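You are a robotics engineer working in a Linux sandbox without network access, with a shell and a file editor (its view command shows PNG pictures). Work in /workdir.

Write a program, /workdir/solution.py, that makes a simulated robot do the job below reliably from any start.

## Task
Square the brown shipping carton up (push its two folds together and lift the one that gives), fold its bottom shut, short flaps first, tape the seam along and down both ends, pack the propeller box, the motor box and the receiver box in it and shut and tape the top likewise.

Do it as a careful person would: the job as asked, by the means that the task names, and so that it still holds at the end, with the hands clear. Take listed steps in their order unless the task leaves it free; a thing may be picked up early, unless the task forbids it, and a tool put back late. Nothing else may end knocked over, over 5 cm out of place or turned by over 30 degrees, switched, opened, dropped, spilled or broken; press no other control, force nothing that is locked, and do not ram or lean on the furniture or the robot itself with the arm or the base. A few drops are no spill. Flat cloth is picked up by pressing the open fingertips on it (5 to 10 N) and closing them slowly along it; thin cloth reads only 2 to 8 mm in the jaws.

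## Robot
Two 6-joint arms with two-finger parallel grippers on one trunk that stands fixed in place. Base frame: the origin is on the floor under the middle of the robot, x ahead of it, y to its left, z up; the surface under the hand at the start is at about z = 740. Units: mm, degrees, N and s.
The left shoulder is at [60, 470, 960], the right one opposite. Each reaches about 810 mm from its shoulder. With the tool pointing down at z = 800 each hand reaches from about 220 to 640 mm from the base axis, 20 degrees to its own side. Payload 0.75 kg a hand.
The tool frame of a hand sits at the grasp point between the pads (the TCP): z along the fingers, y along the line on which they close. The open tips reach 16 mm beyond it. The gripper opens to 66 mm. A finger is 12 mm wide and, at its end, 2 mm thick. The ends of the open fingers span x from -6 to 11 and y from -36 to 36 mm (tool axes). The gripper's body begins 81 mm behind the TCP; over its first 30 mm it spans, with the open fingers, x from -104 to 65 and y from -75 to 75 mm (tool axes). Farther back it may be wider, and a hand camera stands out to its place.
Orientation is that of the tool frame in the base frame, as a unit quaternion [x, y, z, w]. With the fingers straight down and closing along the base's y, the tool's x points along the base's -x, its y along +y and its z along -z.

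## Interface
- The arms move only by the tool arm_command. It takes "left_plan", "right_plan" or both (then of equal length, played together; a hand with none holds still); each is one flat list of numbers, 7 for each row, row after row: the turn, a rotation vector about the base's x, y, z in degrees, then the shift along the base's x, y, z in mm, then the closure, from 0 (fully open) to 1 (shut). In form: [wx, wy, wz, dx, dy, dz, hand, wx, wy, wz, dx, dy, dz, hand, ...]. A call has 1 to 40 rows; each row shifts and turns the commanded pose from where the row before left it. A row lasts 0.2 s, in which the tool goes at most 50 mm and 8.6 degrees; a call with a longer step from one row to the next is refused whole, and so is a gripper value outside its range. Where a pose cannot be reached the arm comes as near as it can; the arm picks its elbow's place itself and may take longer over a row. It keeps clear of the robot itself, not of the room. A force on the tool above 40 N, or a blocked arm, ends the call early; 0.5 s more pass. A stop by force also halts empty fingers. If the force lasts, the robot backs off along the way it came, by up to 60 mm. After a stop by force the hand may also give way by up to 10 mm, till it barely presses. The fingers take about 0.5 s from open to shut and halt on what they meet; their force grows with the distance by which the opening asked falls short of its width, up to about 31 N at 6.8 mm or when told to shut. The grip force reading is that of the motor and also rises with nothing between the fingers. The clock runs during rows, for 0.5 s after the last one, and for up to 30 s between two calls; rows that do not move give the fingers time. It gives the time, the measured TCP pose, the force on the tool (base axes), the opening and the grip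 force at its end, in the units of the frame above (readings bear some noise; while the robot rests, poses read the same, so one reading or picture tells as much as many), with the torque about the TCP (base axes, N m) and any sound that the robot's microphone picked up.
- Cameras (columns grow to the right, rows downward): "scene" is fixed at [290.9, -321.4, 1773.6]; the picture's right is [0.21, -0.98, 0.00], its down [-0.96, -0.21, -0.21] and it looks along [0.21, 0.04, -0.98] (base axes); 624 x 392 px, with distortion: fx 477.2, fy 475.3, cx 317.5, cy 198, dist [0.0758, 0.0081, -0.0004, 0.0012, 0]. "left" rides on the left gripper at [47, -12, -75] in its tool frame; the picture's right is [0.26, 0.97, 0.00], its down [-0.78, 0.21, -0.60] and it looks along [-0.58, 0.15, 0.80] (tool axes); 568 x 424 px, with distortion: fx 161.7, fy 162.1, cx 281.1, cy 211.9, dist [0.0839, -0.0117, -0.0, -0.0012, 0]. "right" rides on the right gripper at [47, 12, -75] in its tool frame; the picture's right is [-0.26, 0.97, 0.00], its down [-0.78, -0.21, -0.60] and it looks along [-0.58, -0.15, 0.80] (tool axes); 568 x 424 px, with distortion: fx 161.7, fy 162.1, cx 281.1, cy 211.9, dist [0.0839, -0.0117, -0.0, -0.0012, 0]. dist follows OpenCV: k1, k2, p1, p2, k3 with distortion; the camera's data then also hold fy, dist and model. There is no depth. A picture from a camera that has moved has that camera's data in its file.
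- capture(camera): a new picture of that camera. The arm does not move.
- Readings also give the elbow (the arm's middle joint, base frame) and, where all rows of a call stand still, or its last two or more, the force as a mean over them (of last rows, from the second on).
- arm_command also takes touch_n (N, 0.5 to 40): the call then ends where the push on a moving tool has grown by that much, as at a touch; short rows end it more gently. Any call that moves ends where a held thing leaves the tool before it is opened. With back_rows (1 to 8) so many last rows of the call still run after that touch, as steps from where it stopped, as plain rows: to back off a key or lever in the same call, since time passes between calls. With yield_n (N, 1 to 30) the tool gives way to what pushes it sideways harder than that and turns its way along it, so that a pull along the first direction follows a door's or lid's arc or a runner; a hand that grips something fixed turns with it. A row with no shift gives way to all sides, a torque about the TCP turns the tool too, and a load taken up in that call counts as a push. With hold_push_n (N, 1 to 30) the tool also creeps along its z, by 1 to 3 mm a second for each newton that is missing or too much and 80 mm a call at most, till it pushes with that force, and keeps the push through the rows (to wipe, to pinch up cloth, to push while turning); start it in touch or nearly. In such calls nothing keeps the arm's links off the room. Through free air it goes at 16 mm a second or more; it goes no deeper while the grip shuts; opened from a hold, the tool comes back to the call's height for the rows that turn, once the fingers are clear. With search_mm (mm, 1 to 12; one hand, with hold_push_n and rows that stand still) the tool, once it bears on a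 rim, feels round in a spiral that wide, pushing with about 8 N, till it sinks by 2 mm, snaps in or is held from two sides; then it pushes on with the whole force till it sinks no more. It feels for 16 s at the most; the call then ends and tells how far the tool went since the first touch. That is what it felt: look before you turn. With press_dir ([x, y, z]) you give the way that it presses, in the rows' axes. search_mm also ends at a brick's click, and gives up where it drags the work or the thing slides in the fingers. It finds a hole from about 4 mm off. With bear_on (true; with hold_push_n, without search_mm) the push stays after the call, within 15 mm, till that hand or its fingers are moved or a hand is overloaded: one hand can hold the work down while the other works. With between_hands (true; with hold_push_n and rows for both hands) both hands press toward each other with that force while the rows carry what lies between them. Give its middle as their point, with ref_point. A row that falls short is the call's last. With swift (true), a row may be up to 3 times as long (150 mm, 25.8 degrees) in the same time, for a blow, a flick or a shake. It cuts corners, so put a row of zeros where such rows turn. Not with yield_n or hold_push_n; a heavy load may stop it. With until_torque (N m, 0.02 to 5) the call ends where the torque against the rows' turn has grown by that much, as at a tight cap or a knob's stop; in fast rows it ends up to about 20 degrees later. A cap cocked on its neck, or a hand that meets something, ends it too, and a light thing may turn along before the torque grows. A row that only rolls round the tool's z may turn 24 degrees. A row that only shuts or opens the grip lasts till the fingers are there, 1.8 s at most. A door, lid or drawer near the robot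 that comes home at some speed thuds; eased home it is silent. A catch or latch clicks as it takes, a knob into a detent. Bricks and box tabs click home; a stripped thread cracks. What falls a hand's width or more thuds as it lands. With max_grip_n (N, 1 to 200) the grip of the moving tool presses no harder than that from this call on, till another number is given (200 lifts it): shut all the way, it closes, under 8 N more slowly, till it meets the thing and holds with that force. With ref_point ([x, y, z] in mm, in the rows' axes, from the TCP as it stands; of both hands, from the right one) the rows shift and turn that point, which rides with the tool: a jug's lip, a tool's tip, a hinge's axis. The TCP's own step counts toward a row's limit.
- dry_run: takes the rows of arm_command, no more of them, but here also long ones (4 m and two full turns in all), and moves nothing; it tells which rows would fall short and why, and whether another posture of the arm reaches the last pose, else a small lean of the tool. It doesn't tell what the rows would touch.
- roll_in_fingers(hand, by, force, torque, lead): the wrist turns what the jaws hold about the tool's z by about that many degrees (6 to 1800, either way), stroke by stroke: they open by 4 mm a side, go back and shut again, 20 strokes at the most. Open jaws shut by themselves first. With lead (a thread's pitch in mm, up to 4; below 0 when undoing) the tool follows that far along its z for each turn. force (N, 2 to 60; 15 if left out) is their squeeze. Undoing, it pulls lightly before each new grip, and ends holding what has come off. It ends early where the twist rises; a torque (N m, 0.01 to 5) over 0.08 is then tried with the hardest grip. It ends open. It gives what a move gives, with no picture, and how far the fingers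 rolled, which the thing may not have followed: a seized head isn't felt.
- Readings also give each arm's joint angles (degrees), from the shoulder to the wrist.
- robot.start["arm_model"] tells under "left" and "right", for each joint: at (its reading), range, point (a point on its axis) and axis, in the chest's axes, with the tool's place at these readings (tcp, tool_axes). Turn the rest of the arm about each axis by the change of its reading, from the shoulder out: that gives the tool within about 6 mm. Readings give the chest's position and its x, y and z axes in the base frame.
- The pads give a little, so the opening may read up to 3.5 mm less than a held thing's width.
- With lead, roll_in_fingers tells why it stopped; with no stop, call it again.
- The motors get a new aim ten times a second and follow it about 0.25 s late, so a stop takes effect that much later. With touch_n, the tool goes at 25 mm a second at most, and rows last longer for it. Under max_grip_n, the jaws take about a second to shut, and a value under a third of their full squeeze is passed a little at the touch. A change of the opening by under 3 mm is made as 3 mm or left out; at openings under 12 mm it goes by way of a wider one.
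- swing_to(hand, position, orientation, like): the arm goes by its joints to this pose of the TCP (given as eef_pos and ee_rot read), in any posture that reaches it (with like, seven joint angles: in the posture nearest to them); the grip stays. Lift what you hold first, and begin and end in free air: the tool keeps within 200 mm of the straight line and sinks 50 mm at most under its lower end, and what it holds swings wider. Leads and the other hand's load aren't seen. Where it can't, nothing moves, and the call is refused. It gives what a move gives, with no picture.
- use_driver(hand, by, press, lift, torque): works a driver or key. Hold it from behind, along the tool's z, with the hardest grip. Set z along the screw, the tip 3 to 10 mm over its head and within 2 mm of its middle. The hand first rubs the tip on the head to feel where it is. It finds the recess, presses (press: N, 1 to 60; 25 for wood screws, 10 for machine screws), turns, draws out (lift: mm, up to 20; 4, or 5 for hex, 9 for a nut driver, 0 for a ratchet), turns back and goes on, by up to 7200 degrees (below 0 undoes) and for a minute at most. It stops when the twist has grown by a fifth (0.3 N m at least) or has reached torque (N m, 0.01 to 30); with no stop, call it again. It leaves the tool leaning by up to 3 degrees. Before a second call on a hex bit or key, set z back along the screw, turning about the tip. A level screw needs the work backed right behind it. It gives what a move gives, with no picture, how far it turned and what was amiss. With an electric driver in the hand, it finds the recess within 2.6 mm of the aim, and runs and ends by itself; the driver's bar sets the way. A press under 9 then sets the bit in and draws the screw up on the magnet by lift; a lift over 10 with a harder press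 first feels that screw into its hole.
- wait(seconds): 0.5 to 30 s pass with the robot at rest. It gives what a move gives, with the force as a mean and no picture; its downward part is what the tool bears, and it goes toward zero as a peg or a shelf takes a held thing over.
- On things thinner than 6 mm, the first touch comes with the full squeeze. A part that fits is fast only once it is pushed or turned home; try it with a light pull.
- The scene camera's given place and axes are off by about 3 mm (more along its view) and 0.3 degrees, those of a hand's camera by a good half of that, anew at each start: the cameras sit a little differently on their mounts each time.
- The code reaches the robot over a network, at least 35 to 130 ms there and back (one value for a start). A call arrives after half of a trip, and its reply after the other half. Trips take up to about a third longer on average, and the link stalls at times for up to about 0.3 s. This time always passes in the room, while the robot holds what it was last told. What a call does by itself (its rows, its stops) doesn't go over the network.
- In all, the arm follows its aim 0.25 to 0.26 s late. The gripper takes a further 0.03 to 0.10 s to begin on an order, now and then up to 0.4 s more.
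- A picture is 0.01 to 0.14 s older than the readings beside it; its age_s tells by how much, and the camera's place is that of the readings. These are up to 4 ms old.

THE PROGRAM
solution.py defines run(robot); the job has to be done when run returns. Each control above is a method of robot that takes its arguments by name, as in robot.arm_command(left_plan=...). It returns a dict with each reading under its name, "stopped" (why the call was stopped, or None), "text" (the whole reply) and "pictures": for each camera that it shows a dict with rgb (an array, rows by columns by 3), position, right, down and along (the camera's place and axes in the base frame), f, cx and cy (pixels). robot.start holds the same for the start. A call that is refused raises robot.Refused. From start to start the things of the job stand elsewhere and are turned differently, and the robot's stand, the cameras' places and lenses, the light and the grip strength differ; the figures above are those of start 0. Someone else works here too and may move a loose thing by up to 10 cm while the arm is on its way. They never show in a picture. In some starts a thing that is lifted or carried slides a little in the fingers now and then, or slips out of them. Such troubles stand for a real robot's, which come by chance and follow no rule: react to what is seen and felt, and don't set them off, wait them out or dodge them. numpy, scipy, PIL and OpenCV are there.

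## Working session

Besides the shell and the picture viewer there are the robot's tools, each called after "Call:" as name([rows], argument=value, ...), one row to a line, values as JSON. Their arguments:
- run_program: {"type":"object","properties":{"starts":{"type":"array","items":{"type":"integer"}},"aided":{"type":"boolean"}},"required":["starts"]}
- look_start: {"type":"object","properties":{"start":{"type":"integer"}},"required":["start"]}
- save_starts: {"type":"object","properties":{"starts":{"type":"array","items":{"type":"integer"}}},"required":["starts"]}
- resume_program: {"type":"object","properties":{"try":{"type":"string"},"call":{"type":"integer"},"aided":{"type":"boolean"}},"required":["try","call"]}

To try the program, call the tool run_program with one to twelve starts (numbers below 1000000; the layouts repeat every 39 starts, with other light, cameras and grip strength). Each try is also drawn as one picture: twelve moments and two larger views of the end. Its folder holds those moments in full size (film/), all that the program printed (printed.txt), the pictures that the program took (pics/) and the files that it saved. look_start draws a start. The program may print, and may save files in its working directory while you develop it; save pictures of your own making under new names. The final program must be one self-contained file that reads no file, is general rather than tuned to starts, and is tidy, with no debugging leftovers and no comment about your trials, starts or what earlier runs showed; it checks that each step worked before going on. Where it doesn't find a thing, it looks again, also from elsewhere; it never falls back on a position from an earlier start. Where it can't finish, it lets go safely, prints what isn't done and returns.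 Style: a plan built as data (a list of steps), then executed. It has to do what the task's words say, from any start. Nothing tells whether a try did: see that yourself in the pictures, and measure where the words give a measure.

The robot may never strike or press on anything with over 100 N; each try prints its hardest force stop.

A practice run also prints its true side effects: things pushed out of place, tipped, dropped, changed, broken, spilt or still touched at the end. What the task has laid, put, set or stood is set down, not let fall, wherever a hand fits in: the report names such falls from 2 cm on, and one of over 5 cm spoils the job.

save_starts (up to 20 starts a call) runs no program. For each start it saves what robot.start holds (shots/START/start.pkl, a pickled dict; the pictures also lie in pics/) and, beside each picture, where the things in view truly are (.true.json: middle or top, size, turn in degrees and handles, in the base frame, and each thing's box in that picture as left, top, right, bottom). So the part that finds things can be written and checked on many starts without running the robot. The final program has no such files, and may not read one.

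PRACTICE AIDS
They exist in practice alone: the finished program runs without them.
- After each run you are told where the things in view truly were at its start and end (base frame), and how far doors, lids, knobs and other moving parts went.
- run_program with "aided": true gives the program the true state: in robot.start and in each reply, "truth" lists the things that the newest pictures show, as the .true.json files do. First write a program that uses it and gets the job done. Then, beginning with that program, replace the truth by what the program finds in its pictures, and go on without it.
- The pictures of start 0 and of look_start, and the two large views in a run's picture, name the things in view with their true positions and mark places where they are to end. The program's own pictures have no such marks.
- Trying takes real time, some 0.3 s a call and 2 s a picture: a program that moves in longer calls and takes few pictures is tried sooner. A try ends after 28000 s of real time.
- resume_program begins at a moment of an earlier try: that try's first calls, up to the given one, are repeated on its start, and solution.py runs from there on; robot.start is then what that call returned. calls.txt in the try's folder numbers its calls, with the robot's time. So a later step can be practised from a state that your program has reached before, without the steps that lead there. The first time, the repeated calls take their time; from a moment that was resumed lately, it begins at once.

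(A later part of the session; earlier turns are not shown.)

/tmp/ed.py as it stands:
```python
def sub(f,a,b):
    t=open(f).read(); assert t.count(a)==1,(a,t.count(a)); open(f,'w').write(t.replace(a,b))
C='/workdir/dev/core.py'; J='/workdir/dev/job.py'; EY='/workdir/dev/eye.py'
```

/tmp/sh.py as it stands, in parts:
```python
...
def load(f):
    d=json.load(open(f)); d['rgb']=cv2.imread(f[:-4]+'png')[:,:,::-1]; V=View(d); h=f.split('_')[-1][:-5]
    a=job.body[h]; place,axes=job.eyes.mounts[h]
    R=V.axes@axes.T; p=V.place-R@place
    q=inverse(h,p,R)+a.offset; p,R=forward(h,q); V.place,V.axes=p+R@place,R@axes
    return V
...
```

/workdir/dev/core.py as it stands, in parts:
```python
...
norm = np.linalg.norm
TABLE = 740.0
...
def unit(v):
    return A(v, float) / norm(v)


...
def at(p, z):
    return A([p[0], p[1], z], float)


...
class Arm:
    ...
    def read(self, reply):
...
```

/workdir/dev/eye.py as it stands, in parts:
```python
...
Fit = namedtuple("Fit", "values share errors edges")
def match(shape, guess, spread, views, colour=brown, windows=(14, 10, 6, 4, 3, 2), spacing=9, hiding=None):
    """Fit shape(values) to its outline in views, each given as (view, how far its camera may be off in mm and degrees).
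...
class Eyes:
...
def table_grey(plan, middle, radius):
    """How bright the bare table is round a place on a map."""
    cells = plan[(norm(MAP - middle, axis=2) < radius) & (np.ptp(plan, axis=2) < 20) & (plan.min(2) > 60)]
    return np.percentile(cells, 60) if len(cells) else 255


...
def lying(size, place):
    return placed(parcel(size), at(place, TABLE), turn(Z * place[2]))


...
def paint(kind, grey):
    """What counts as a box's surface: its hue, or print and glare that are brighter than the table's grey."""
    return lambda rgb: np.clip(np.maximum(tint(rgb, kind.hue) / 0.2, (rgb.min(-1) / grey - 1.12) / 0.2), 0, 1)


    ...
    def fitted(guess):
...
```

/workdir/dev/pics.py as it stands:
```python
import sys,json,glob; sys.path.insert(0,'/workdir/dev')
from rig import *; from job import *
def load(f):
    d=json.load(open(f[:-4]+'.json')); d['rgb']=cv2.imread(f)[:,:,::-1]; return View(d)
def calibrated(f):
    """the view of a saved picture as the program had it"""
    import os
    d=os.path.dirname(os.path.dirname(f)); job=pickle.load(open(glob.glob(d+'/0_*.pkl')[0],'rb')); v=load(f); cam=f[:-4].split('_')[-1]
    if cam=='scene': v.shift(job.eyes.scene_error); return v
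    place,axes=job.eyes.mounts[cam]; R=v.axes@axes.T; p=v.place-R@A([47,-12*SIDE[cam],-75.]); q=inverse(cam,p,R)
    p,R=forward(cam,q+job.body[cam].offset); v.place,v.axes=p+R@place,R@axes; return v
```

```bash
cd /workdir; cat dev/eye.py
```

```text
from core import *  #D

LONG, SHORT, FLAP, BOARD = 240.0, 170.0, 86.5, 3.5
HINGE_LONG, HINGE_SHORT, TAPE = 50.5, 47.0, 48

# ---------------------------------------------------------------- pictures


class View:
    """A picture with its camera. axes: columns right, down, along."""

    def __init__(self, picture):
        self.rgb = A(picture["rgb"], np.float32)
        self.place = A(picture["position"], float)
        self.axes = Rotation.from_matrix(np.column_stack([picture[k] for k in ("right", "down", "along")])).as_matrix()
        self.lens = A([[picture["f"], 0, picture["cx"]], [0, picture["fy"], picture["cy"]], [0, 0, 1]])
        self.dist = A(picture["dist"], float)
        cast = np.log(cv2.blur(self.rgb, (3, 3)) + 8)
        cast -= cast.mean(2, keepdims=True)
        plain = cast[(self.rgb.min(2) > 70) & (self.rgb.max(2) < 245) & (np.ptp(cast, axis=2) < 0.3)]
        if len(plain) > 500:
            self.rgb /= np.exp(np.median(plain, 0))

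    def pixels(self, points, error=np.zeros(6)):
        """Where points show, the camera being off by error (shift, then turn)."""
        local = (points - self.place - error[:3]) @ turn(error[3:]) @ self.axes
        x, y = local[:, :2].T / np.maximum(local[:, 2], 1e-3)
        k1, k2, p1, p2, _ = self.dist
        r2 = np.minimum(x * x + y * y, 5.0)
        k = 1 + k1 * r2 + k2 * r2 * r2
        bent = np.column_stack([x * k + 2 * p1 * x * y + p2 * (r2 + 2 * x * x), y * k + p1 * (r2 + 2 * y * y) + 2 * p2 * x * y])
        return bent * self.lens[[0, 1], [0, 1]] + self.lens[:2, 2]

    def within(self, pixels, margin=0):
        return ((pixels >= margin) & (pixels <= A(self.rgb.shape[1::-1]) - 1 - margin)).all(-1)

    def sample(self, pixels, image=None):
        flat = pixels.reshape(len(pixels), -1, 2).astype(np.float32)
        values = cv2.remap(self.rgb if image is None else image, flat, None, cv2.INTER_LINEAR, borderMode=cv2.BORDER_REPLICATE)
        return values.reshape(*pixels.shape[:-1], -1)

    def shift(self, error):
        self.place, self.axes = self.place + error[:3], turn(error[3:]) @ self.axes

    def colours(self, grid):
        """What the picture shows at a grid of points; black where they lie outside it."""
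        pixels = self.pixels(grid.reshape(-1, 3)).reshape(*grid.shape[:2], 2)
        return self.sample(pixels) * self.within(pixels)[..., None]

    def plan(self, z, hiding=None):
        """The picture as a map of the plane at this height, on the points of MAP; black where solids hide it."""
        grid = np.dstack([MAP, np.full(MAP.shape[:2], z)])
        plan = self.colours(grid)
        if hiding is not None:
            plan[entry(hiding, self.place, grid.reshape(-1, 3) - self.place).reshape(MAP.shape[:2]) < 1] = 0
        return plan


CELL = 4
MAP = np.dstack(np.meshgrid(np.arange(80, 840, CELL), np.arange(-860, 560, CELL), indexing="ij")).astype(float)


def rectangle(place, length, width):
    """The cells of the map that lie within a rectangle."""
    return (abs((MAP - place[:2]) @ turn(Z * place[2])[:2, :2]) < [length / 2, width / 2]).all(2)


def best_rectangle(score, length, width, yaws):
    """Middle, yaw and worth of the rectangle that holds the most of a map's score and has the least round it."""
    reach = int(math.hypot(length, width) / 2 / CELL) + 4
    grid = CELL * np.dstack(np.mgrid[-reach:reach + 1, -reach:reach + 1])
    best = None, None, -1
    for yaw in yaws:
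        beyond = (abs(grid @ turn(Z * yaw)[:2, :2]) - [length / 2, width / 2]).max(2)
        inside, border = beyond < 0, (beyond > 2) & (beyond < 14)
        worth = cv2.filter2D(score.astype(np.float32), -1, inside / inside.sum() - 0.5 * border / border.sum(),
                             borderType=cv2.BORDER_CONSTANT)
        if worth.max() > best[2]:
            best = MAP.reshape(-1, 2)[worth.argmax()], yaw, worth.max()
    return best


def warmth(rgb):
    return (rgb[..., 0] - rgb[..., 2]) / (rgb[..., 0] + rgb[..., 2] + 40)


def brown(rgb):
    """1 for card, 0 for what is grey."""
    return np.clip(warmth(rgb) / 0.2, 0, 1.2)


def dark(rgb):
    return np.clip((120 - rgb.mean(-1)) / 60, 0, 1)


# A solid is an array of four rows: a corner and the three edges that leave it.

def entry(solids, origin, rays):
    """How far along each ray the first solid is met, in ray lengths."""
    inverses = np.linalg.inv(solids[:, 1:])
    start = np.einsum("si,sij->sj", origin - solids[:, 0], inverses)
    with np.errstate(divide="ignore", invalid="ignore"):
        pace = 1 / np.einsum("ri,sij->rsj", rays, inverses)
        low, high = -start * pace, (1 - start) * pace
    near, far = np.minimum(low, high).max(2), np.maximum(low, high).min(2)
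    return np.where((near < far) & (far > 0), near, np.inf).min(1)


def rim(solids, spacing):
    """Samples along the long edges of solids: which solid, the weights of its rows, and the edge's row."""
    samples = []
    for s, solid in enumerate(solids):
        for row in (1, 2, 3):
            count = round(norm(solid[row]) / spacing)
            for corner in ((0, 0), (0, 1), (1, 0), (1, 1)):
                samples += [(s, row, 1, *np.insert(A(corner, float), row - 1, (i + 0.5) / count)) for i in range(count)]
    samples = A(samples)
    return samples[:, 0].astype(int), samples[:, 2:], samples[:, 1].astype(int)


def block(*spans):
    """The solid between the given ends on x, y and z."""
    low, high = A(spans, float).T
    return np.vstack([low, np.diag(high - low)])


FURNITURE = A([block((-500, 172), (-900, 900), (0, 835)), block((-500, 1500), (-1500, 1500), (0, TABLE))])


def placed(solids, p, R):
    return solids @ R.T + p * A([[1], [0], [0], [0]])


def skin(solids, spacing=16):
    index, weights, _ = rim(solids, spacing)
    return np.einsum("ni,nij->nj", weights, solids[index])


def distance(points, solids):
    lengths = norm(solids[:, 1:], axis=2)
    local = np.einsum("psj,sij->psi", points[:, None] - solids[:, 0], solids[:, 1:] / lengths[..., None])
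    return norm(np.maximum(np.maximum(-local, local - lengths), 0), axis=2).min()


def seek(view, error, points, along, outward, colour, window, darkest=0.3):
    """Look across an edge, at each of its points, for where the colour ends: which were found, their pixels and normals."""
    pixels = view.pixels(points, error)
    tangent = view.pixels(points + along, error) - pixels
    tangent /= norm(tangent, axis=1, keepdims=True)
    normal = tangent[:, ::-1] * [1, -1]
    normal *= np.sign(((view.pixels(points + outward, error) - pixels) * normal).sum(1, keepdims=True))
    offsets = np.arange(-window - 3, window + 3.5, 0.5)
    across = pixels[:, None] + offsets[:, None] * normal[:, None]
    rgb = view.sample(across[:, :, None] + A([-3, -1, 1, 3])[:, None] * tangent[:, None, None]).mean(2)
    fit = colour(rgb)
    drop = (fit[:, 1:-11] + fit[:, 3:-9] - fit[:, 9:-3] - fit[:, 11:-1]) / 2
    best = (drop * (1 - 0.4 * (offsets[6:-6] / window) ** 2)).argmax(1)
    n = np.arange(len(points))
    near = rgb[n[:, None], best[:, None] + np.arange(13)]
    inner, outer = near[:, 1], near[:, 11]
    step = inner - outer
    share = ((near[:, 2:11] - outer[:, None]) * step[:, None]).sum(2) / ((step ** 2).sum(1)[:, None] + 1)
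    offset = offsets[best + 6] + (np.clip(share, 0, 1).sum(1) - 4.5) / 2
    good = (drop[n, best] > 0.4) & (outer.mean(1) >= darkest * inner.mean(1))
    return good, (pixels + offset[:, None] * normal)[good], normal[good]


def outline(view, error, solids, samples, colour, window, hiding=None):
    """Find the solids' outline in a picture: the samples found, their pixels and normals, and how many were sought."""
    index, weights, row = samples
    points = np.einsum("ni,nij->nj", weights, solids[index])
    along = solids[index, row] / norm(solids[index, row], axis=1, keepdims=True)
    origin = view.place + error[:3]
    rays = points - origin
    side = np.cross(rays, along)
    side *= 0.6 / np.maximum(norm(side, axis=1, keepdims=True), 1e-6)
    plus, minus = (np.isfinite(entry(solids, origin, rays + sign * side)) for sign in (1, -1))
    side[plus] *= -1
    pixels = view.pixels(points, error)
    ahead = rays @ view.axes[:, 2] > 0.4 * norm(rays, axis=1)
    keep = (plus != minus) & ahead & view.within(pixels, 4)
    keep &= ~np.isfinite(entry(solids, origin, rays + side * norm(rays, axis=1, keepdims=True) * 5 / view.lens[0, 0]))
    if hiding is not None:
        keep &= entry(hiding, origin, rays) > 1
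    keep = np.flatnonzero(keep)
    if not len(keep):
        return keep, np.zeros((0, 2)), np.zeros((0, 2)), 0
    good, seen, normal = seek(view, error, points[keep], along[keep], side[keep], colour, window)
    return keep[good], seen, normal, len(keep)


Fit = namedtuple("Fit", "values share errors edges")


def match(shape, guess, spread, views, colour=brown, windows=(14, 10, 6, 4, 3, 2), spacing=9, hiding=None):
    """Fit shape(values) to its outline in views, each given as (view, how far its camera may be off in mm and degrees).

    Returns the values, the cameras' errors and the share of the outline that fits."""
    count = len(guess)
    prior = np.r_[guess, np.zeros(6 * len(views))]
    sigma = np.r_[spread, np.repeat([doubt for _, *doubt in views], 3)] + 1e-6
    state, samples = prior.copy(), rim(shape(prior[:count]), spacing)
    for window in windows:
        errors, solids = state[count:].reshape(-1, 6), shape(state[:count])
        found = [outline(view, error, solids, samples, colour, window, hiding) for (view, *_), error in zip(views, errors)]

        def misses(x):
            solids = shape(x[:count])
            return np.concatenate([
                ((view.pixels(np.einsum("ni,nij->nj", samples[1][k], solids[samples[0][k]]), error) - seen) * normal).sum(1)
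                for (view, *_), error, (k, seen, normal, _) in zip(views, x[count:].reshape(-1, 6), found)])

        miss = misses(state)
        loose = np.flatnonzero(sigma > 1e-3)
        slopes = np.column_stack([(misses(state + 0.05 * np.eye(len(state))[i]) - miss) / 0.05 for i in loose])
        step = np.zeros(len(loose))
        for scale in np.geomspace(window, max(window / 6, 0.6), 6):
            weight = 1 / (1 + ((miss + slopes @ step) / scale) ** 2) ** 2 / (2 * max(scale, 1)) ** 2
            normal_matrix = (slopes.T * weight) @ slopes + np.diag(sigma[loose] ** -2)
            step = -np.linalg.solve(normal_matrix, slopes.T @ (weight * miss) + ((state - prior) / sigma ** 2)[loose])
        state[loose] += step
    miss = miss + slopes @ step
    edges = [(np.einsum("ni,nij->nj", samples[1][k], solids[samples[0][k]]), seen, normal) for k, seen, normal, _ in found]
    return Fit(state[:count], (abs(miss) < 0.6 * window).sum() / max(40, sum(f[3] for f in found)), state[count:].reshape(-1, 6), edges)


# ---------------------------------------------------------------- the carton

def carton_axes(yaw, rise=0):
    """Columns: along the front wall, bottom to top, front to back. rise lifts the bottom end."""
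    u = heading(yaw)
    return turn(-rise * u) @ np.column_stack([u, np.cross(Z, u), Z])


def carton(origin, axes, angle, bottom=(0, 0, 0, 0), top=(0, 0, 0, 0)):
    """The twelve boards. origin is the middle of the front wall's outer face; flaps: front, right, back, left, folded inward."""
    k, s = cs(angle)
    corners = A([[-120, 0, 0], [120, 0, 0], [120 + SHORT * k, 0, SHORT * s], [-120 + SHORT * k, 0, SHORT * s]]) + BOARD * Z
    boards = []
    for i, (start, end) in enumerate(zip(corners, np.roll(corners, -1, 0))):
        along, half = unit(end - start), (HINGE_LONG, HINGE_SHORT)[i % 2]
        inward = np.cross(along, Y)
        boards.append([start - half * Y, end - start, 2 * half * Y, -BOARD * inward])
        for sign, fold in ((-1, bottom[i]), (1, top[i])):
            k, s = cs(fold)
            boards.append([start + 3 * along + sign * half * Y, end - start - 6 * along,
                           FLAP * (sign * k * Y + s * inward), BOARD * (sign * s * Y - k * inward)])
    boards = A(boards) @ axes.T
    boards[:, 0] += origin
    return boards


def blank(values):
    x, y, yaw = values
    return carton(A([x, y, TABLE]), carton_axes(yaw), 2)


def standing(values, shut_below=False):
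    """The carton on end: its middle, yaw and wall angle, then the folds of the four flaps that point up."""
    x, y, yaw, angle, *flaps = values
    axes = carton_axes(yaw, 90)
    k, s = cs(angle)
    middle = A([x, y, TABLE + HINGE_LONG + (0 if shut_below else FLAP)])
    origin = middle - axes @ [SHORT / 2 * k, 0, SHORT / 2 * s + BOARD / 2]
    return carton(origin, axes, angle, flaps, [90 * shut_below] * 4)


def silhouette(view, solids):
    corners = solids[:, None, 0] + A(list(product((0, 1), repeat=3))) @ solids[:, 1:]
    mask = np.zeros(view.rgb.shape[:2], np.uint8)
    for points in view.pixels(corners.reshape(-1, 3)).reshape(-1, 8, 2).clip(-2000, 2000):
        cv2.fillConvexPoly(mask, cv2.convexHull(points.round().astype(np.int32)), 1)
    return mask > 0


def card_map(view):
    """1 where a picture shows card, -1 where it shows something else, 0 where it is dark."""
    tone = warmth(view.rgb)
    return np.where((tone > 0.1) & (tone < 0.55), 1.0, -1.0 * (view.rgb.mean(2) > 60))


def shear_seen(views, place, bend):
    """By about how many degrees a carton has sheared between two hands that bend its short flaps."""
    x, y, yaw, _, front, _, back, _ = place
    maps, worths = [card_map(view) for view in views], {}
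    for shear in (0, 20, 35, 50):
        short = 5 if shear else bend
        solids = standing([x, y, yaw + shear, 90 - shear, front, short, back, short])
        worths[shear] = sum(card[silhouette(view, solids)].sum() for view, card in zip(views, maps))
    print('    shear', {k: int(v / 1000) for k, v in worths.items()})  #D
    return max(worths, key=worths.get)


def match_carton(view, guess, spread, shut_below, hiding):
    return match(lambda values: standing(values, shut_below), guess, spread, [(view, 0, 0)],
                 windows=(20, 14, 10, 6, 4, 3, 2), hiding=hiding)


def find_carton(view, guess, spread, shut_below, hiding):
    """Fit the standing carton to a picture; if it is not where it was guessed, breed better guesses by its silhouette."""
    first = match_carton(view, guess, spread, shut_below, hiding)
    if first.share > 0.62:
        return first
    card, rng, brood = card_map(view), np.random.default_rng(0), guess[None]
    for scale in np.geomspace(1, 0.06, 18):
        steps = scale * rng.normal(size=(100, 8)) * [60, 60, 25, 0 if shut_below else 20, 35, 35, 35, 35]
        brood = np.vstack([brood, brood[rng.integers(len(brood), size=100)] + steps * (rng.random((100, 8)) < 0.6)])
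        brood[:, 3:] = brood[:, 3:].clip([25, -45, -10, -45, -10], [120, 90, 95, 90, 95])
        brood = A(sorted(brood, key=lambda v: abs(v - guess)[2:].sum() - card[silhouette(view, standing(v, shut_below))].sum())[:8])
    return max(first, match_carton(view, brood[0], spread, shut_below, hiding), key=lambda fit: fit.share)
< truncated lines 311-360 >
...and for entry in found) for hand in HANDS) < 3:
        raise Trouble("the hands' cameras do not make out the flat carton")
    spread = A([1.2, 0.6, 0.6, 2.5, 2.5, 2.5] * 2 + [3, 3, 4, 0.3, 0.3, 0.3] + [20, 20, 2])

    def misses(x):
        parts = [x / spread]
        for hand, view, q, (points, *edge) in found:
            error = x[12:18]
            if hand:
                (p0, R0), (p, R) = forward(hand, q), forward(hand, q + x[6 * HANDS.index(hand):][:6])
                error = np.r_[p + R @ R0.T @ (view.place - p0) - view.place, rotvec(R @ R0.T)]
            moved = middle + (points - middle) @ turn(Z * x[20]).T + [x[18], x[19], 0]
            miss = gaps(view, error, moved, *edge)
            parts.append(np.arcsinh(2 * miss) / (8 if hand else 4))
        return np.concatenate(parts)

    result = least_squares(misses, np.zeros(len(spread)), max_nfev=40)
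    print('   bundle', result.x, np.median(abs(np.sinh(result.fun[21:] * 8) / 2)), len(found))  #D
    return {"left": result.x[:6], "right": result.x[6:12], "scene": result.x[12:18]}


class Eyes:
    def __init__(self, robot, body):
        self.robot, self.body, self.scene_error, self.mounts = robot, body, np.zeros(6), {}
        for hand in HANDS:
            view, arm = View(robot.start["pictures"][hand]), body[hand]
            self.mounts[hand] = arm.R.T @ (view.place - arm.p), arm.R.T @ view.axes

    def look(self, camera="scene"):
        view = View(self.robot.capture(camera=camera)["pictures"][camera])
        if camera == "scene":
            view.shift(self.scene_error)
        else:
            arm, (place, axes) = self.body[camera], self.mounts[camera]
            view.place, view.axes = arm.p + arm.R @ place, arm.R @ axes
        return view

    def calibrate(self, scene, shots, flat):
        for hand in HANDS:
            shift = mount_error(hand, shots[hand])
            self.mounts[hand] = self.mounts[hand][0] + shift, self.mounts[hand][1]
            for view, q in shots[hand]:
                view.place = view.place + forward(hand, q)[1] @ shift
        errors = joint_errors(scene, shots, flat)
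        self.scene_error = self.scene_error + errors["scene"]
        for hand in HANDS:
            self.body[hand].correct(errors[hand])


def table_grey(plan, middle, radius):
    """How bright the bare table is round a place on a map."""
    cells = plan[(norm(MAP - middle, axis=2) < radius) & (np.ptp(plan, axis=2) < 20) & (plan.min(2) > 60)]
    return np.percentile(cells, 60) if len(cells) else 255


def find_blank(view):
    """x, y and yaw of the flat carton's front wall, or None."""
    plan = view.plan(TABLE + 10)
    tone, hidden = warmth(plan), plan.mean(2) < 0.7 * table_grey(plan, (450, 0), 300)
    card = (tone > 0.1) & (tone < 0.42)
    middle, yaw, worth = best_rectangle(np.maximum(card, 0.4 * hidden), LONG + SHORT, 274, range(-138, -41, 3))
    fit = match(blank, [*(middle - SHORT / 2 * heading(yaw)[:2]), yaw], [15, 15, 4], [(view, 0, 0)], windows=(10, 6, 4, 3, 2),
                hiding=FURNITURE[:1])
    return fit.values if worth > 0.5 and fit.share > 0.35 else None


def table_edges(view):
    """The x of the table's near edge and the y of its left one, as far as a picture shows them."""
    light = view.plan(TABLE).mean(2)
    light = np.ma.masked_array(np.log(light + 10), light == 0)
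    xs, ys = MAP[:, 0, 0], MAP[0, :, 1]

    def steps(rises):
        return (np.ma.median(rises, 1).filled(0) > 0.07) & (rises.count(1) > 35)

    near = steps((light[2:] - light[:-2])[:, (ys > -600) & (ys < 300)])
    left = steps((light[:, :-2] - light[:, 2:])[(xs > 300) & (xs < 740)].T)
    return xs[1:-1][near & (xs[1:-1] < 340)].max(initial=190), ys[1:-1][left & (ys[1:-1] > 270)].min(initial=400)


def find_leaflet(view):
    """The middle and the yaw of the leaflet's foot, or None."""
    plan = view.plan(TABLE)
    neutral, light = np.ptp(plan, axis=2) < 0.17 * plan.mean(2), plan[..., 0]
    ahead = np.max([np.roll(light, cells, 0) for cells in (2, 3, 4)], 0)
    step = neutral & np.roll(neutral, 3, 0) & (light > 1.07 * ahead) & (ahead > 0.7 * table_grey(plan, (450, 0), 300))
    middle, yaw, worth = best_rectangle(step & (MAP[..., 0] > 450), 420, 9, range(-115, -64, 2))
    return A([middle[0] - 2.5 * CELL, middle[1], yaw]) if worth > 0.12 else None


def leaflet(foot):
    return placed(A([[[-215, 0, 0], [430, 0, 0], [0, 193, 265], [0, 53, -38.6]]]), at(foot, TABLE), turn(Z * foot[2]))


# ---------------------------------------------------------------- the boxes

Kind = namedtuple("Kind", "size hue faintest")
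BOXES = {"propeller box": Kind((140, 45, 35), (10, -1, -9), 0.34), "motor box": Kind((90, 48, 40), (-3, -1, 4), 0.08),
         "receiver box": Kind((100, 55, 30), (-4, 5, -1), 0.08)}


def tint(rgb, hue):
    """How strongly colours show a hue."""
    grey, hue = rgb.mean(-1, keepdims=True), unit(hue)
    chroma = (rgb - grey) / (grey + 25)
    return chroma @ hue - norm(np.cross(chroma, hue), axis=-1)


def parcel(size):
    """A box in its own axes, from the middle of its underside."""
    return A([block(*((-0.5, 0.5), (-0.5, 0.5), (0, 1)) * A(size)[:, None])])


def lying(size, place):
    return placed(parcel(size), at(place, TABLE), turn(Z * place[2]))


def tipped(kind):
    """A box turned onto its next long side."""
    length, width, height = kind.size
    return kind._replace(size=(length, height, width))


def paint(kind, grey):
    """What counts as a box's surface: its hue, or print and glare that are brighter than the table's grey."""
    return lambda rgb: np.clip(np.maximum(tint(rgb, kind.hue) / 0.2, (rgb.min(-1) / grey - 1.12) / 0.2), 0, 1)


def find_box(kind, view, last, hiding):
    """How well a box fits, and its x, y and yaw. It is sought round where it was last, then all over the table."""
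    length, width, height = kind.size
    plan = view.plan(TABLE + height, hiding)
    colour = paint(kind, table_grey(plan, (450, 100) if last is None else last[:2], 220))
    strong = np.clip((tint(plan, kind.hue) - kind.faintest) / 0.1, 0, 1).astype(np.float32)
    score = (cv2.morphologyEx(strong, cv2.MORPH_CLOSE, np.ones((5, 5))) + colour(plan)) / 2 + 0.2 * (plan.max(2) == 0)
    narrow = cv2.morphologyEx(colour(plan).astype(np.float32), cv2.MORPH_TOPHAT, np.ones((21, 21)))
    regions = [MAP[..., 1] > -350] if last is None else [norm(MAP - last[:2], axis=2) < length / 2 + 130, MAP[..., 1] > -350]

    def fitted(guess):
        scale = view.lens[0, 0] / norm(view.place - at(guess, TABLE + height))
        fit = match(lambda place: lying(kind.size, place), guess, [15, 15, 10], [(view, 0, 0)],
                    paint(kind, table_grey(plan, guess[:2], 130)), [max(2, round(scale * mm)) for mm in (24, 18, 12, 8, 5, 4)], spacing=5)
        top = rectangle(fit.values, length - 6, width - 6) & (plan.max(2) > 0)
        if top.sum() * CELL ** 2 < 0.35 * length * width:
            return 0, guess
        washed_out = fit.share > 0.8 and (tint(plan[top], kind.hue) > 0.08).mean() > 0.2
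        if strong[top].mean() < 0.06:
            return 0.6 * washed_out, fit.values
        print('      cand', fit.values, round(fit.share, 2), strong[top].mean().round(2), score[top].mean().round(2))  #D
        return fit.share * min(1, score[top].mean() / 0.5), fit.values

    best = (0, None) if last is None else fitted(last)
    for promise in [score * region for region in regions] + [narrow * regions[-1]]:
        for _ in range(2):
            middle, yaw, worth = best_rectangle(promise, length, width, range(0, 180, 8))
            if worth > 0.2:
                best = max(best, fitted(A([*middle, yaw])), key=lambda result: result[0])
            if best[0] > 0.8:
                return best
            promise = promise * ~rectangle([*middle, yaw], length + 40, width + 40)
    return best


def inside_shares(view, kind, place, spot):
    """How much of a box's top shows in the carton by its colour, and how much of the spot meant for it is not bare card."""
    length, width, height = kind.size
    plan, inside = view.plan(TABLE + spot[2] + height), rectangle(place, LONG, SHORT)
    under = rectangle(A([*(at(place, 0) + turn(Z * place[2]) @ spot)[:2], place[2]]), width - 12, length - 12)
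    light = np.log(plan + 8) - np.median(np.log(plan + 8)[inside], 0)
    lit = plan.max(2) > 70  # not hidden by a finger
    unlike = lit & ((np.ptp(light, axis=2) > 0.15) | (light.mean(2) > 0.35))
    coloured = inside & unlike & (tint(plan, kind.hue) > kind.faintest + 0.08)
    print('    inside', round(coloured.sum() * CELL ** 2 / (length * width), 2), round(unlike[under].mean() / max(lit[under].mean(), 0.6), 2))  #D
    return coloured.sum() * CELL ** 2 / (length * width), unlike[under].mean() / max(lit[under].mean(), 0.6)


# ---------------------------------------------------------------- the tape gun

ROLL, ROLLER = A([37.5, 7.5, 0]), A([141.5, -50.5, 0])
RIM, HUB, FACE, GUN_HEIGHT = 55.0, 37.0, 24.0, TABLE + 29


def orange(rgb):
    r, g, b = np.moveaxis(rgb, -1, 0)
    return np.clip(np.minimum(g - b, 1.5 * (r - g)) / (r + 20) / 0.22, 0, 1)


def red(rgb):
    r, g, b = np.moveaxis(rgb, -1, 0)
    return np.clip((r - g - abs(g - b)) / (r + 20) / 0.35, 0, 1)


def gun_edges(eye):
    """Edges of the tape gun seen from a place, in its own axes: (points, along, outward, colour) for each kind."""
    radial = A([heading(a) for a in range(0, 360, 6)])
    round_, toward = np.cross(Z, radial), (eye - ROLL) * [1, 1, 0]
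    far = radial @ toward < RIM
    edges = [(ROLL + FACE * Z + HUB * radial, round_, -radial, orange),
             ((ROLL + FACE * Z + RIM * radial)[far], round_[far], radial[far], orange)]
    for side in (1, -1):
        if norm(toward) > RIM + 10:
            out = heading(bearing(toward) + side * math.degrees(math.acos(RIM / norm(toward))))
            edges.append((ROLL + RIM * out + np.outer(np.arange(-18, 20, 4), Z), Z, out, orange))
        corner = A([0, -17.3 + side * 10, 15.5]) if side * (eye[1] + 17) < 12 else A([0, -17 + side * 11.5, -14])
        edges.append((corner + np.outer(np.r_[-48:-28:3, -145:-50:12], X), X, side * Y, red))
    edges.append((A([-25.5, -17, 16]) + np.outer([-6, -3, 0, 3, 6], Y), Y, X, red))
    return edges


def match_gun(view, pose, values, spread, windows):
    """Fit pose(values), the gun's place and axes, to a picture. Returns the values and how well its edges fit."""
    for window in windows:
        p, R = pose(values)
        found = [(np.zeros((0, 3)), np.zeros((0, 2)), np.zeros((0, 2)))]
        for points, along, outward, colour in gun_edges(R.T @ (view.place - p)):
            world = p + points @ R.T
            keep = view.within(view.pixels(world), 3) & ((world - view.place) @ view.axes[:, 2] > 20)
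            along, outward = (np.broadcast_to(v, points.shape)[keep] @ R.T / 2 for v in (along, outward))
            if keep.any():
                good, *edge = seek(view, np.zeros(6), world[keep], along, outward, colour, window, 0)
                found.append((points[keep][good], *edge))
        points, seen, normal = map(np.concatenate, zip(*found))

        def misses(x):
            p, R = pose(x)
            return gaps(view, np.zeros(6), p + points @ R.T, seen, normal)

        scale = max(window / 4, 0.7)
        values = least_squares(lambda x: np.r_[np.arcsinh(misses(x) / scale), x / spread], values, max_nfev=12).x
    return values, (abs(misses(values)) < 2.5).sum() / 140


def find_gun(view):
    """x, y and yaw of the tape gun as it lies on the table, and how well it fits."""
    plan = view.plan(GUN_HEIGHT + FACE)
    hub, _, worth = best_rectangle(cv2.erode(red(plan), np.ones((3, 3))), 50, 50, [0])
    handle = red(view.plan(GUN_HEIGHT + 10)).astype(np.float32)

    def cover(yaw):
        points = hub + ((np.outer(np.arange(-145, -30, 8), X) - 17 * Y - ROLL) @ turn(Z * yaw).T)[:, :2]
        return view.sample((points - MAP[0, 0])[:, ::-1] / CELL, handle).mean()

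    yaws = max(range(-180, 180, 4), key=cover) + np.arange(-20, 21, 2)
    covers = A([cover(yaw) for yaw in yaws])
    yaw = np.median(yaws[covers >= 0.9 * covers.max()])
    guess = A([*(hub - (turn(Z * yaw) @ ROLL)[:2]), yaw])
    if worth < 0.3 or covers.max() < 0.3:
        return guess, 0
    change, share = match_gun(view, lambda x: (at(guess + x, GUN_HEIGHT), turn(Z * (guess + x)[2])),
                              np.zeros(3), A([10, 10, 6]), (10, 6, 3, 2))
    return guess + change, share


def best_pattern(pattern):
    """x, y, yaw and worth of the place where a pattern fits best; pattern(x, y) lists maps, each with the cells meant to be high."""
    grid, fits = CELL * np.dstack(np.mgrid[-42:43, -42:43]), []
    for yaw in range(-180, 180, 4):
        parts = pattern(*np.moveaxis(grid @ turn(Z * yaw)[:2, :2], 2, 0))
        worth = np.prod([cv2.filter2D(score.astype(np.float32), -1, cells / cells.sum()) for score, cells in parts], 0)
        fits.append((A([*MAP.reshape(-1, 2)[worth.argmax()], yaw]), worth.max()))
    return max(fits, key=lambda fit: fit[1])


def find_overturned_gun(view):
    """The gun as it lies on its other side, where its steel plate hides half of the roll."""
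    plan = view.plan(GUN_HEIGHT + 14)
    reds, oranges = red(plan), orange(plan)
    plain = (plan.min(2) > 60) * (1 - reds) * (1 - oranges)

    def pattern(x, y):
        radius, handle = np.where(y < -24, np.hypot(x - ROLL[0], y + ROLL[1]), 99), np.where(abs(x + 103) < 48, abs(y - 17), 99)
        return [(reds, handle < 12), (1 - reds, abs(handle - 34) < 8), (plain, np.hypot(x / 3 - 6, y - 6) < 20),
                (reds, radius < HUB - 3), (oranges, (radius > HUB + 3) & (radius < RIM))]

    return best_pattern(pattern)


def find_gun_on_edge(view):
    """The gun as it stands on edge, on the tail of its handle and on its roll or its roller."""
    reds, crown = red(view.plan(TABLE + 32)), view.plan(TABLE + 100)
    tape = orange(crown) * (1 - red(crown))

    def pattern(x, y):
        handle, roll = np.where(abs(x + 88) < 60, abs(y), 99), np.where(abs(x - ROLL[0]) < 30, abs(y), 99)
        return [(reds, handle < 17), (1 - reds, abs(handle - 36) < 10), (tape, roll < 22)]

    return best_pattern(pattern)


def plate_side(views, place):
    """1 if a gun that stands on edge has its steel plate on its left, else -1; the other side shows the red hub."""
    ahead, left, vote = heading(place[2]), heading(place[2] + 90), 0
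    hub, steps = at(place, TABLE + RIM) + ROLL[0] * ahead, np.arange(-12, 13, 4)[:, None]
    for view in views:
        facing = unit(view.place - hub) @ left
        rgb = view.colours(hub + np.sign(facing) * FACE * left + steps * ahead + steps[:, None] * Z)
        steel = (rgb.min(2) > 70) * (1 - red(rgb)) * (1 - orange(rgb))
        print('    side', round(facing, 2), round(steel.mean(), 2), round(red(rgb).mean(), 2))  #D
        vote += facing * abs(facing) * (steel - red(rgb)).mean()
    return 1 if vote > 0 else -1
```

```bash
cd /workdir; cat /tmp/bt.py; cat /tmp/q1.py; cat /tmp/q3.py; nproc; grep -n "^    def \|^def \|^class " dev/job.py | awk '{printf "%s; ", $0}' | sed 's/    def //g'
```

```text
import sys; sys.path.insert(0,'/workdir/dev')
from pics import *
import io,contextlib,multiprocessing as mp
D=pickle.load(open('/tmp/boxset.pkl','rb'))
def one(i):
    f,n,t,st=D[i]; v=load(f) if st<0 else calibrated(f); rng=np.random.default_rng(i); t=A(t,float); res=[]
    import os; L=find_leaflet(v) if st<0 else pickle.load(open(glob.glob(os.path.dirname(f)+'/../1_*.pkl')[0],'rb')).leaflet; H=FURNITURE if L is None else np.concatenate([FURNITURE,leaflet(L)])
    corners=placed(parcel(BOXES[n].size),at(t,740),turn(Z*t[2])); P=skin(corners); vis=(v.within(v.pixels(P))&((P-v.place)@v.axes[:,2]>0)).mean()
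    for last in ([None] if st<=1 else [t+rng.normal(size=3)*[4,4,2], t+rng.uniform(30,100)*heading(rng.uniform(0,360))]):
        o=io.StringIO()
        with contextlib.redirect_stdout(o): p=find_box(BOXES[n],v,last,H)
        e=None if p is None else np.r_[p[:2]-t[:2],wrap(p[2]-t[2],180)]
        res.append((f[14:-4].replace('/pics/',' '),n,st,round(vis,2),e,o.getvalue().replace('\n','').replace('     cand','')[:150]))
    return res
if __name__=='__main__':
    t0=time.time(); R=sum(mp.Pool(2).map(one,range(len(D))),[]); pickle.dump(R,open('/tmp/bt.pkl','wb'))
    bad=[r for r in R if r[4] is not None and (norm(r[4][:2])>17 or abs(r[4][2])>5)]; miss=[r for r in R if r[4] is None and (r[2]>1 or (r[2]>0 and 'scene' in r[0])) and r[3]>0.6]
    print(len(R),'bad',len(bad),'miss',len(miss),'startmiss',sum(r[4] is None and r[2]<0 for r in R),time.time()-t0)
    for r in bad: print('BAD',*r)
    for r in miss[:40]: print('MISS',*r)
import sys; sys.path.insert(0,'/workdir/dev')
from pics import *
import eye
from eye import *
np.set_printoptions(precision=1,suppress=True)
k=BOXES['propeller box']
ims=[]
for n in ('026_scene','032_left','037_left','035_left'):
    v=load(f'/workdir/runs/125_start266/pics/{n}.png')
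    print(n,find_box(k,v,None,FURNITURE))
    plan=v.plan(TABLE+35,FURNITURE); top=rectangle(A([370,-14,135.]),134,39)
    t=tint(plan,k.hue); print('  tint pct',np.percentile(t[top],[10,50,75,90,98]).round(2), 'grey',table_grey(plan,(450,100),220))
    card=rectangle(A([520,-290,-93.]),300,200); print('  card tint',np.percentile(t[card&(plan.max(2)>100)],[10,50,90,99]) if (card&(plan.max(2)>100)).any() else None)
    ims.append(cv2.resize(np.clip(plan[30:150,130:300,::-1],0,255).astype(np.uint8),None,fx=3,fy=3))
cv2.imwrite('/tmp/m.png',np.vstack([np.hstack(ims[:2]),np.hstack(ims[2:])]))
import sys; sys.path.insert(0,'/workdir/dev')
from pics import *
k=BOXES['propeller box']; ims=[]
for n in ('026_scene','032_left'):
    v=load(f'/workdir/runs/125_start266/pics/{n}.png'); plan=v.plan(TABLE+35,FURNITURE); g=A([370,-14,135.])
    grey=table_grey(plan,g[:2],130)
    for nm,col in (('old',paint(k,grey)),('sum',lambda rgb: np.clip(np.maximum(tint(rgb,k.hue),0)/0.2+np.maximum(rgb.mean(-1)/grey-1.12,0)/0.2,0,1))):
        scale=v.lens[0,0]/norm(v.place-at(g,775))
        fit=match(lambda p:lying(k.size,p),g,[15,15,10],[(v,0,0)],col,[max(2,round(scale*mm)) for mm in (24,18,12,8,5,4)],spacing=5)
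        print(n,nm,grey,fit.values,fit.share)
        c=v.pixels(A([at(g,770)]))[0].astype(int); im=draw(v,lying(k.size,fit.values),found=(0,fit.edges[0][1]),sc=3)
        cm=cv2.resize((col(v.rgb)*255).astype(np.uint8),None,fx=3,fy=3)[...,None].repeat(3,2)
        y0,x0=max(0,3*c[1]-200),max(0,3*c[0]-200)
        ims.append(np.vstack([cv2.resize(a[y0:y0+400,x0:x0+400],(380,380)) for a in (im,cm)]))
cv2.imwrite('/tmp/m.png',np.hstack(ims))
2
12:def lookout(x, y):; 17:def survey_poses(hand, middle, gaze, count=5):; 32:def pressing(spot, yaw, lean, width=SPAN):; 38:def reaching(hand, spot, width=SPAN, yaw=None):; 48:def flap_grip(hinge, axes, outward, bend, fan, reach):; 64:def room(hand, p, R, solids):; 72:def roomiest(ways, solids):; 78:def limb(hand, q, load):; 86:def whole_arm(hand, q, load):; 91:def resting_pose(hand, eye):; 103:def route(hand, start, end, load, solids):; 107:gap(q):; 110:clear(a, b, need=30):; 128:def wall_lookouts(hand, mount, spot, outward, solids):; 144:def slant(yaw, lean):; 154:def gun_way(place, spin):; 161:def easy_gun_way(place):; 170:def handy_gun_place(place):; 177:def handle_grip(place, face, along, ahead, up, lean, jaws=1):; 192:def gun_pose(roller, travel, pitch, grip=GUN_GRIP, hand=GUN_TOOL):; 209:def wall_grips(place, height, roll, push=0, gap=0):; 219:def box_grip(foot, yaw, size, lean, along):; 225:def leaning_box_grip(place, toward, size, grip):; 233:def drags(hand, size, place):; 259:def apart(a, b, period=360):; 264:def together(stages):; 277:class Job:; 280:__init__(self, robot):; 293:station(self, name):; 300:rim_middle(self):; 303:fixtures(self):; 306:obstacles(self, but=None):; 316:travel(self, within=9, **goals):; 325:arms(self, view):; 330:glimpse(self, least):; 339:approach(self, within=9, **goals):; 350:withdraw(self, *hands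):; 354:resting(self, hand):; 357:recover(self):; 384:unload(self, hand):; 389:views(self, first, hand, places):; 402:see_blank(self):; 411:see_carton(self, spread=CARTON_DOUBT):; 420:see_box(self, name, hand, *first):; 431:sight_gun(self, views):; 447:see_gun(self, hand, *first):; 454:calibrate(self):; 467:survey(self):; 482:cramped(self):; 489:make_room(self):; 506:roomy(self):; 511:draw_near(self, name):; 542:grip_for(self, name, grips):; 549:pick(self, name, grips):; 587:lower(self, p):; 596:release(self, spare=SPAN, aside=0):; 605:row(self):; 609:free_place(self, size, grips, row):; 620:lay_flat(self):; 642:set_down(self):; 659:park(self, name):; 667:clear_table(self):; 673:table_clear(self):; 680:inside(self, step):; 685:pack(self, name):; 699:close_up(self):; 720:packed(self, name):; 729:drag(self, ways, solids):; 740:place_blank(self):; 755:opening_grips(self, x, y, yaw, rise, lift, angle, back_bend, front_bend, pull):; 767:catch_flap(self):; 797:pull_open(self):; 824:stands(self):; 833:fold_grips(self, middle, diagonal, angle, depth, width, push):; 844:push_folds(self):; 876:square_up(self):; 884:square(self):; 889:fold_short(self):; 923:short_flaps_down(self):; 926:slide(self, station):; 960:fold_long(self):; 1010:grasp_handle(self, pose, within):; 1017:fetch_handle(self, p, R):; 1026:move_gun(self, goal):; 1035:tip_gun(self):; 1044:drag_gun(self, goal):; 1061:swing_gun(self):; 1071:take_gun(self):; 1094:feel_gun(self):; 1110:roller_at(self, along, up, pitch, forward_push=0, upward_push=0):; 1116:roll(self, way):; 1125:tape(self):; 1145:end_stroke(self):; 1157:return_gun(self):; 1167:tidy_up(self):; 1173:tidy(self):; 1178:sealed(self):; 1185:tape_shows(self):; 1203:turn_over(self):; 1219:turned(self):; 1222:spread_flaps(self):; 1240:flaps_spread(self):; 1273:def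 perform(job, stage):; 1275:call(method, *arguments):; 1298:def run(robot):; 
```

```bash
cd /workdir; cp /tmp/bt.pkl /tmp/bt_old.pkl; sed -i 's/with contextlib.redirect_stdout(o): p=find_box(BOXES\[n\],v,last,H)/with contextlib.redirect_stdout(o): sh,p=find_box(BOXES[n],v,last,H)\n        p=p if sh>0.5 else None/' /tmp/bt.py
cat > /tmp/e5.py <<'EOF'
exec(open('/tmp/ed.py').read())
sub(EY,'''    def fitted(guess):
        scale = view.lens[0, 0] / norm(view.place - at(guess, TABLE + height))
        fit = match(lambda place: lying(kind.size, place), guess, [15, 15, 10], [(view, 0, 0)],
                    paint(kind, table_grey(plan, guess[:2], 130)), [max(2, round(scale * mm)) for mm in (24, 18, 12, 8, 5, 4)], spacing=5)
        top =''','''    def fitted(guess):
        scale = view.lens[0, 0] / norm(view.place - at(guess, TABLE + height))
        surface, windows = paint(kind, table_grey(plan, guess[:2], 130)), [max(2, round(scale * mm)) for mm in (24, 18, 12, 8, 5, 4)]
        fit = Fit(guess, 0, None, None)
        for shift in (0, 16 * unit(at(view.place - at(guess, 0), 0))):
            if fit.share < 0.65:
                fit = max(fit, match(lambda place: lying(kind.size, place), guess + shift, [15, 15, 10], [(view, 0, 0)], surface, windows,
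                                     spacing=5), key=lambda result: result.share)
        top =''')
sub(EY,'washed_out = fit.share > 0.8 and','washed_out = fit.share > 0.65 and')
EOF
python3 /tmp/e5.py; python3 /tmp/q1.py; python3 - <<'EOF'
import pickle
import numpy as np
R=pickle.load(open('/tmp/bt_old.pkl','rb'))
from numpy.linalg import norm
bad=[r for r in R if r[4] is not None and (norm(r[4][:2])>17 or abs(r[4][2])>5)]; miss=[r for r in R if r[4] is None and (r[2]>1 or (r[2]>0 and 'scene' in r[0])) and r[3]>0.6]
print(len(R),len(bad),len(miss),sum(r[4] is None and r[2]<0 for r in R))
EOF
```

```text
      cand [ 739.9 -320.5    0.3] 0.07 0.06 0.48
026_scene (np.float64(0.6), array([375.1, -11.2, 136.2]))
  tint pct [-0.   0.1  0.2  0.3  0.4] grey 162.3273
  card tint [0.2 0.3 0.3 0.3]
      cand [385.1  -1.7 134.6] 0.31 0.2 0.52
      cand [417.6 -74.9 110.8] 0.18 0.13 0.55
      cand [384.9  -1.5 134.7] 0.32 0.2 0.52
032_left (np.float64(0.3181818181818182), array([384.9,  -1.5, 134.7]))
  tint pct [-0.   0.1  0.3  0.3  0.4] grey 196.2134
  card tint [-0.  -0.   0.2  0.2]
      cand [345.3   9.3 134.9] 0.4 0.29 0.58
      cand [351.3   3.3 134.7] 0.42 0.29 0.58
037_left (np.float64(0.4186046511627907), array([351.3,   3.3, 134.7]))
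  tint pct [-0.   0.1  0.3  0.4  0.4] grey 197.74953
  card tint None
      cand [333.2  19.2 136.1] 0.27 0.08 0.31
      cand [333.2  19.2 136.1] 0.27 0.08 0.31
035_left (np.float64(0.1676178517082564), array([333.2,  19.2, 136.1]))
  tint pct [-0.   0.1  0.2  0.3  0.4] grey 193.83789
  card tint [-0.   0.   0.2  0.2]
663 5 2 23
```

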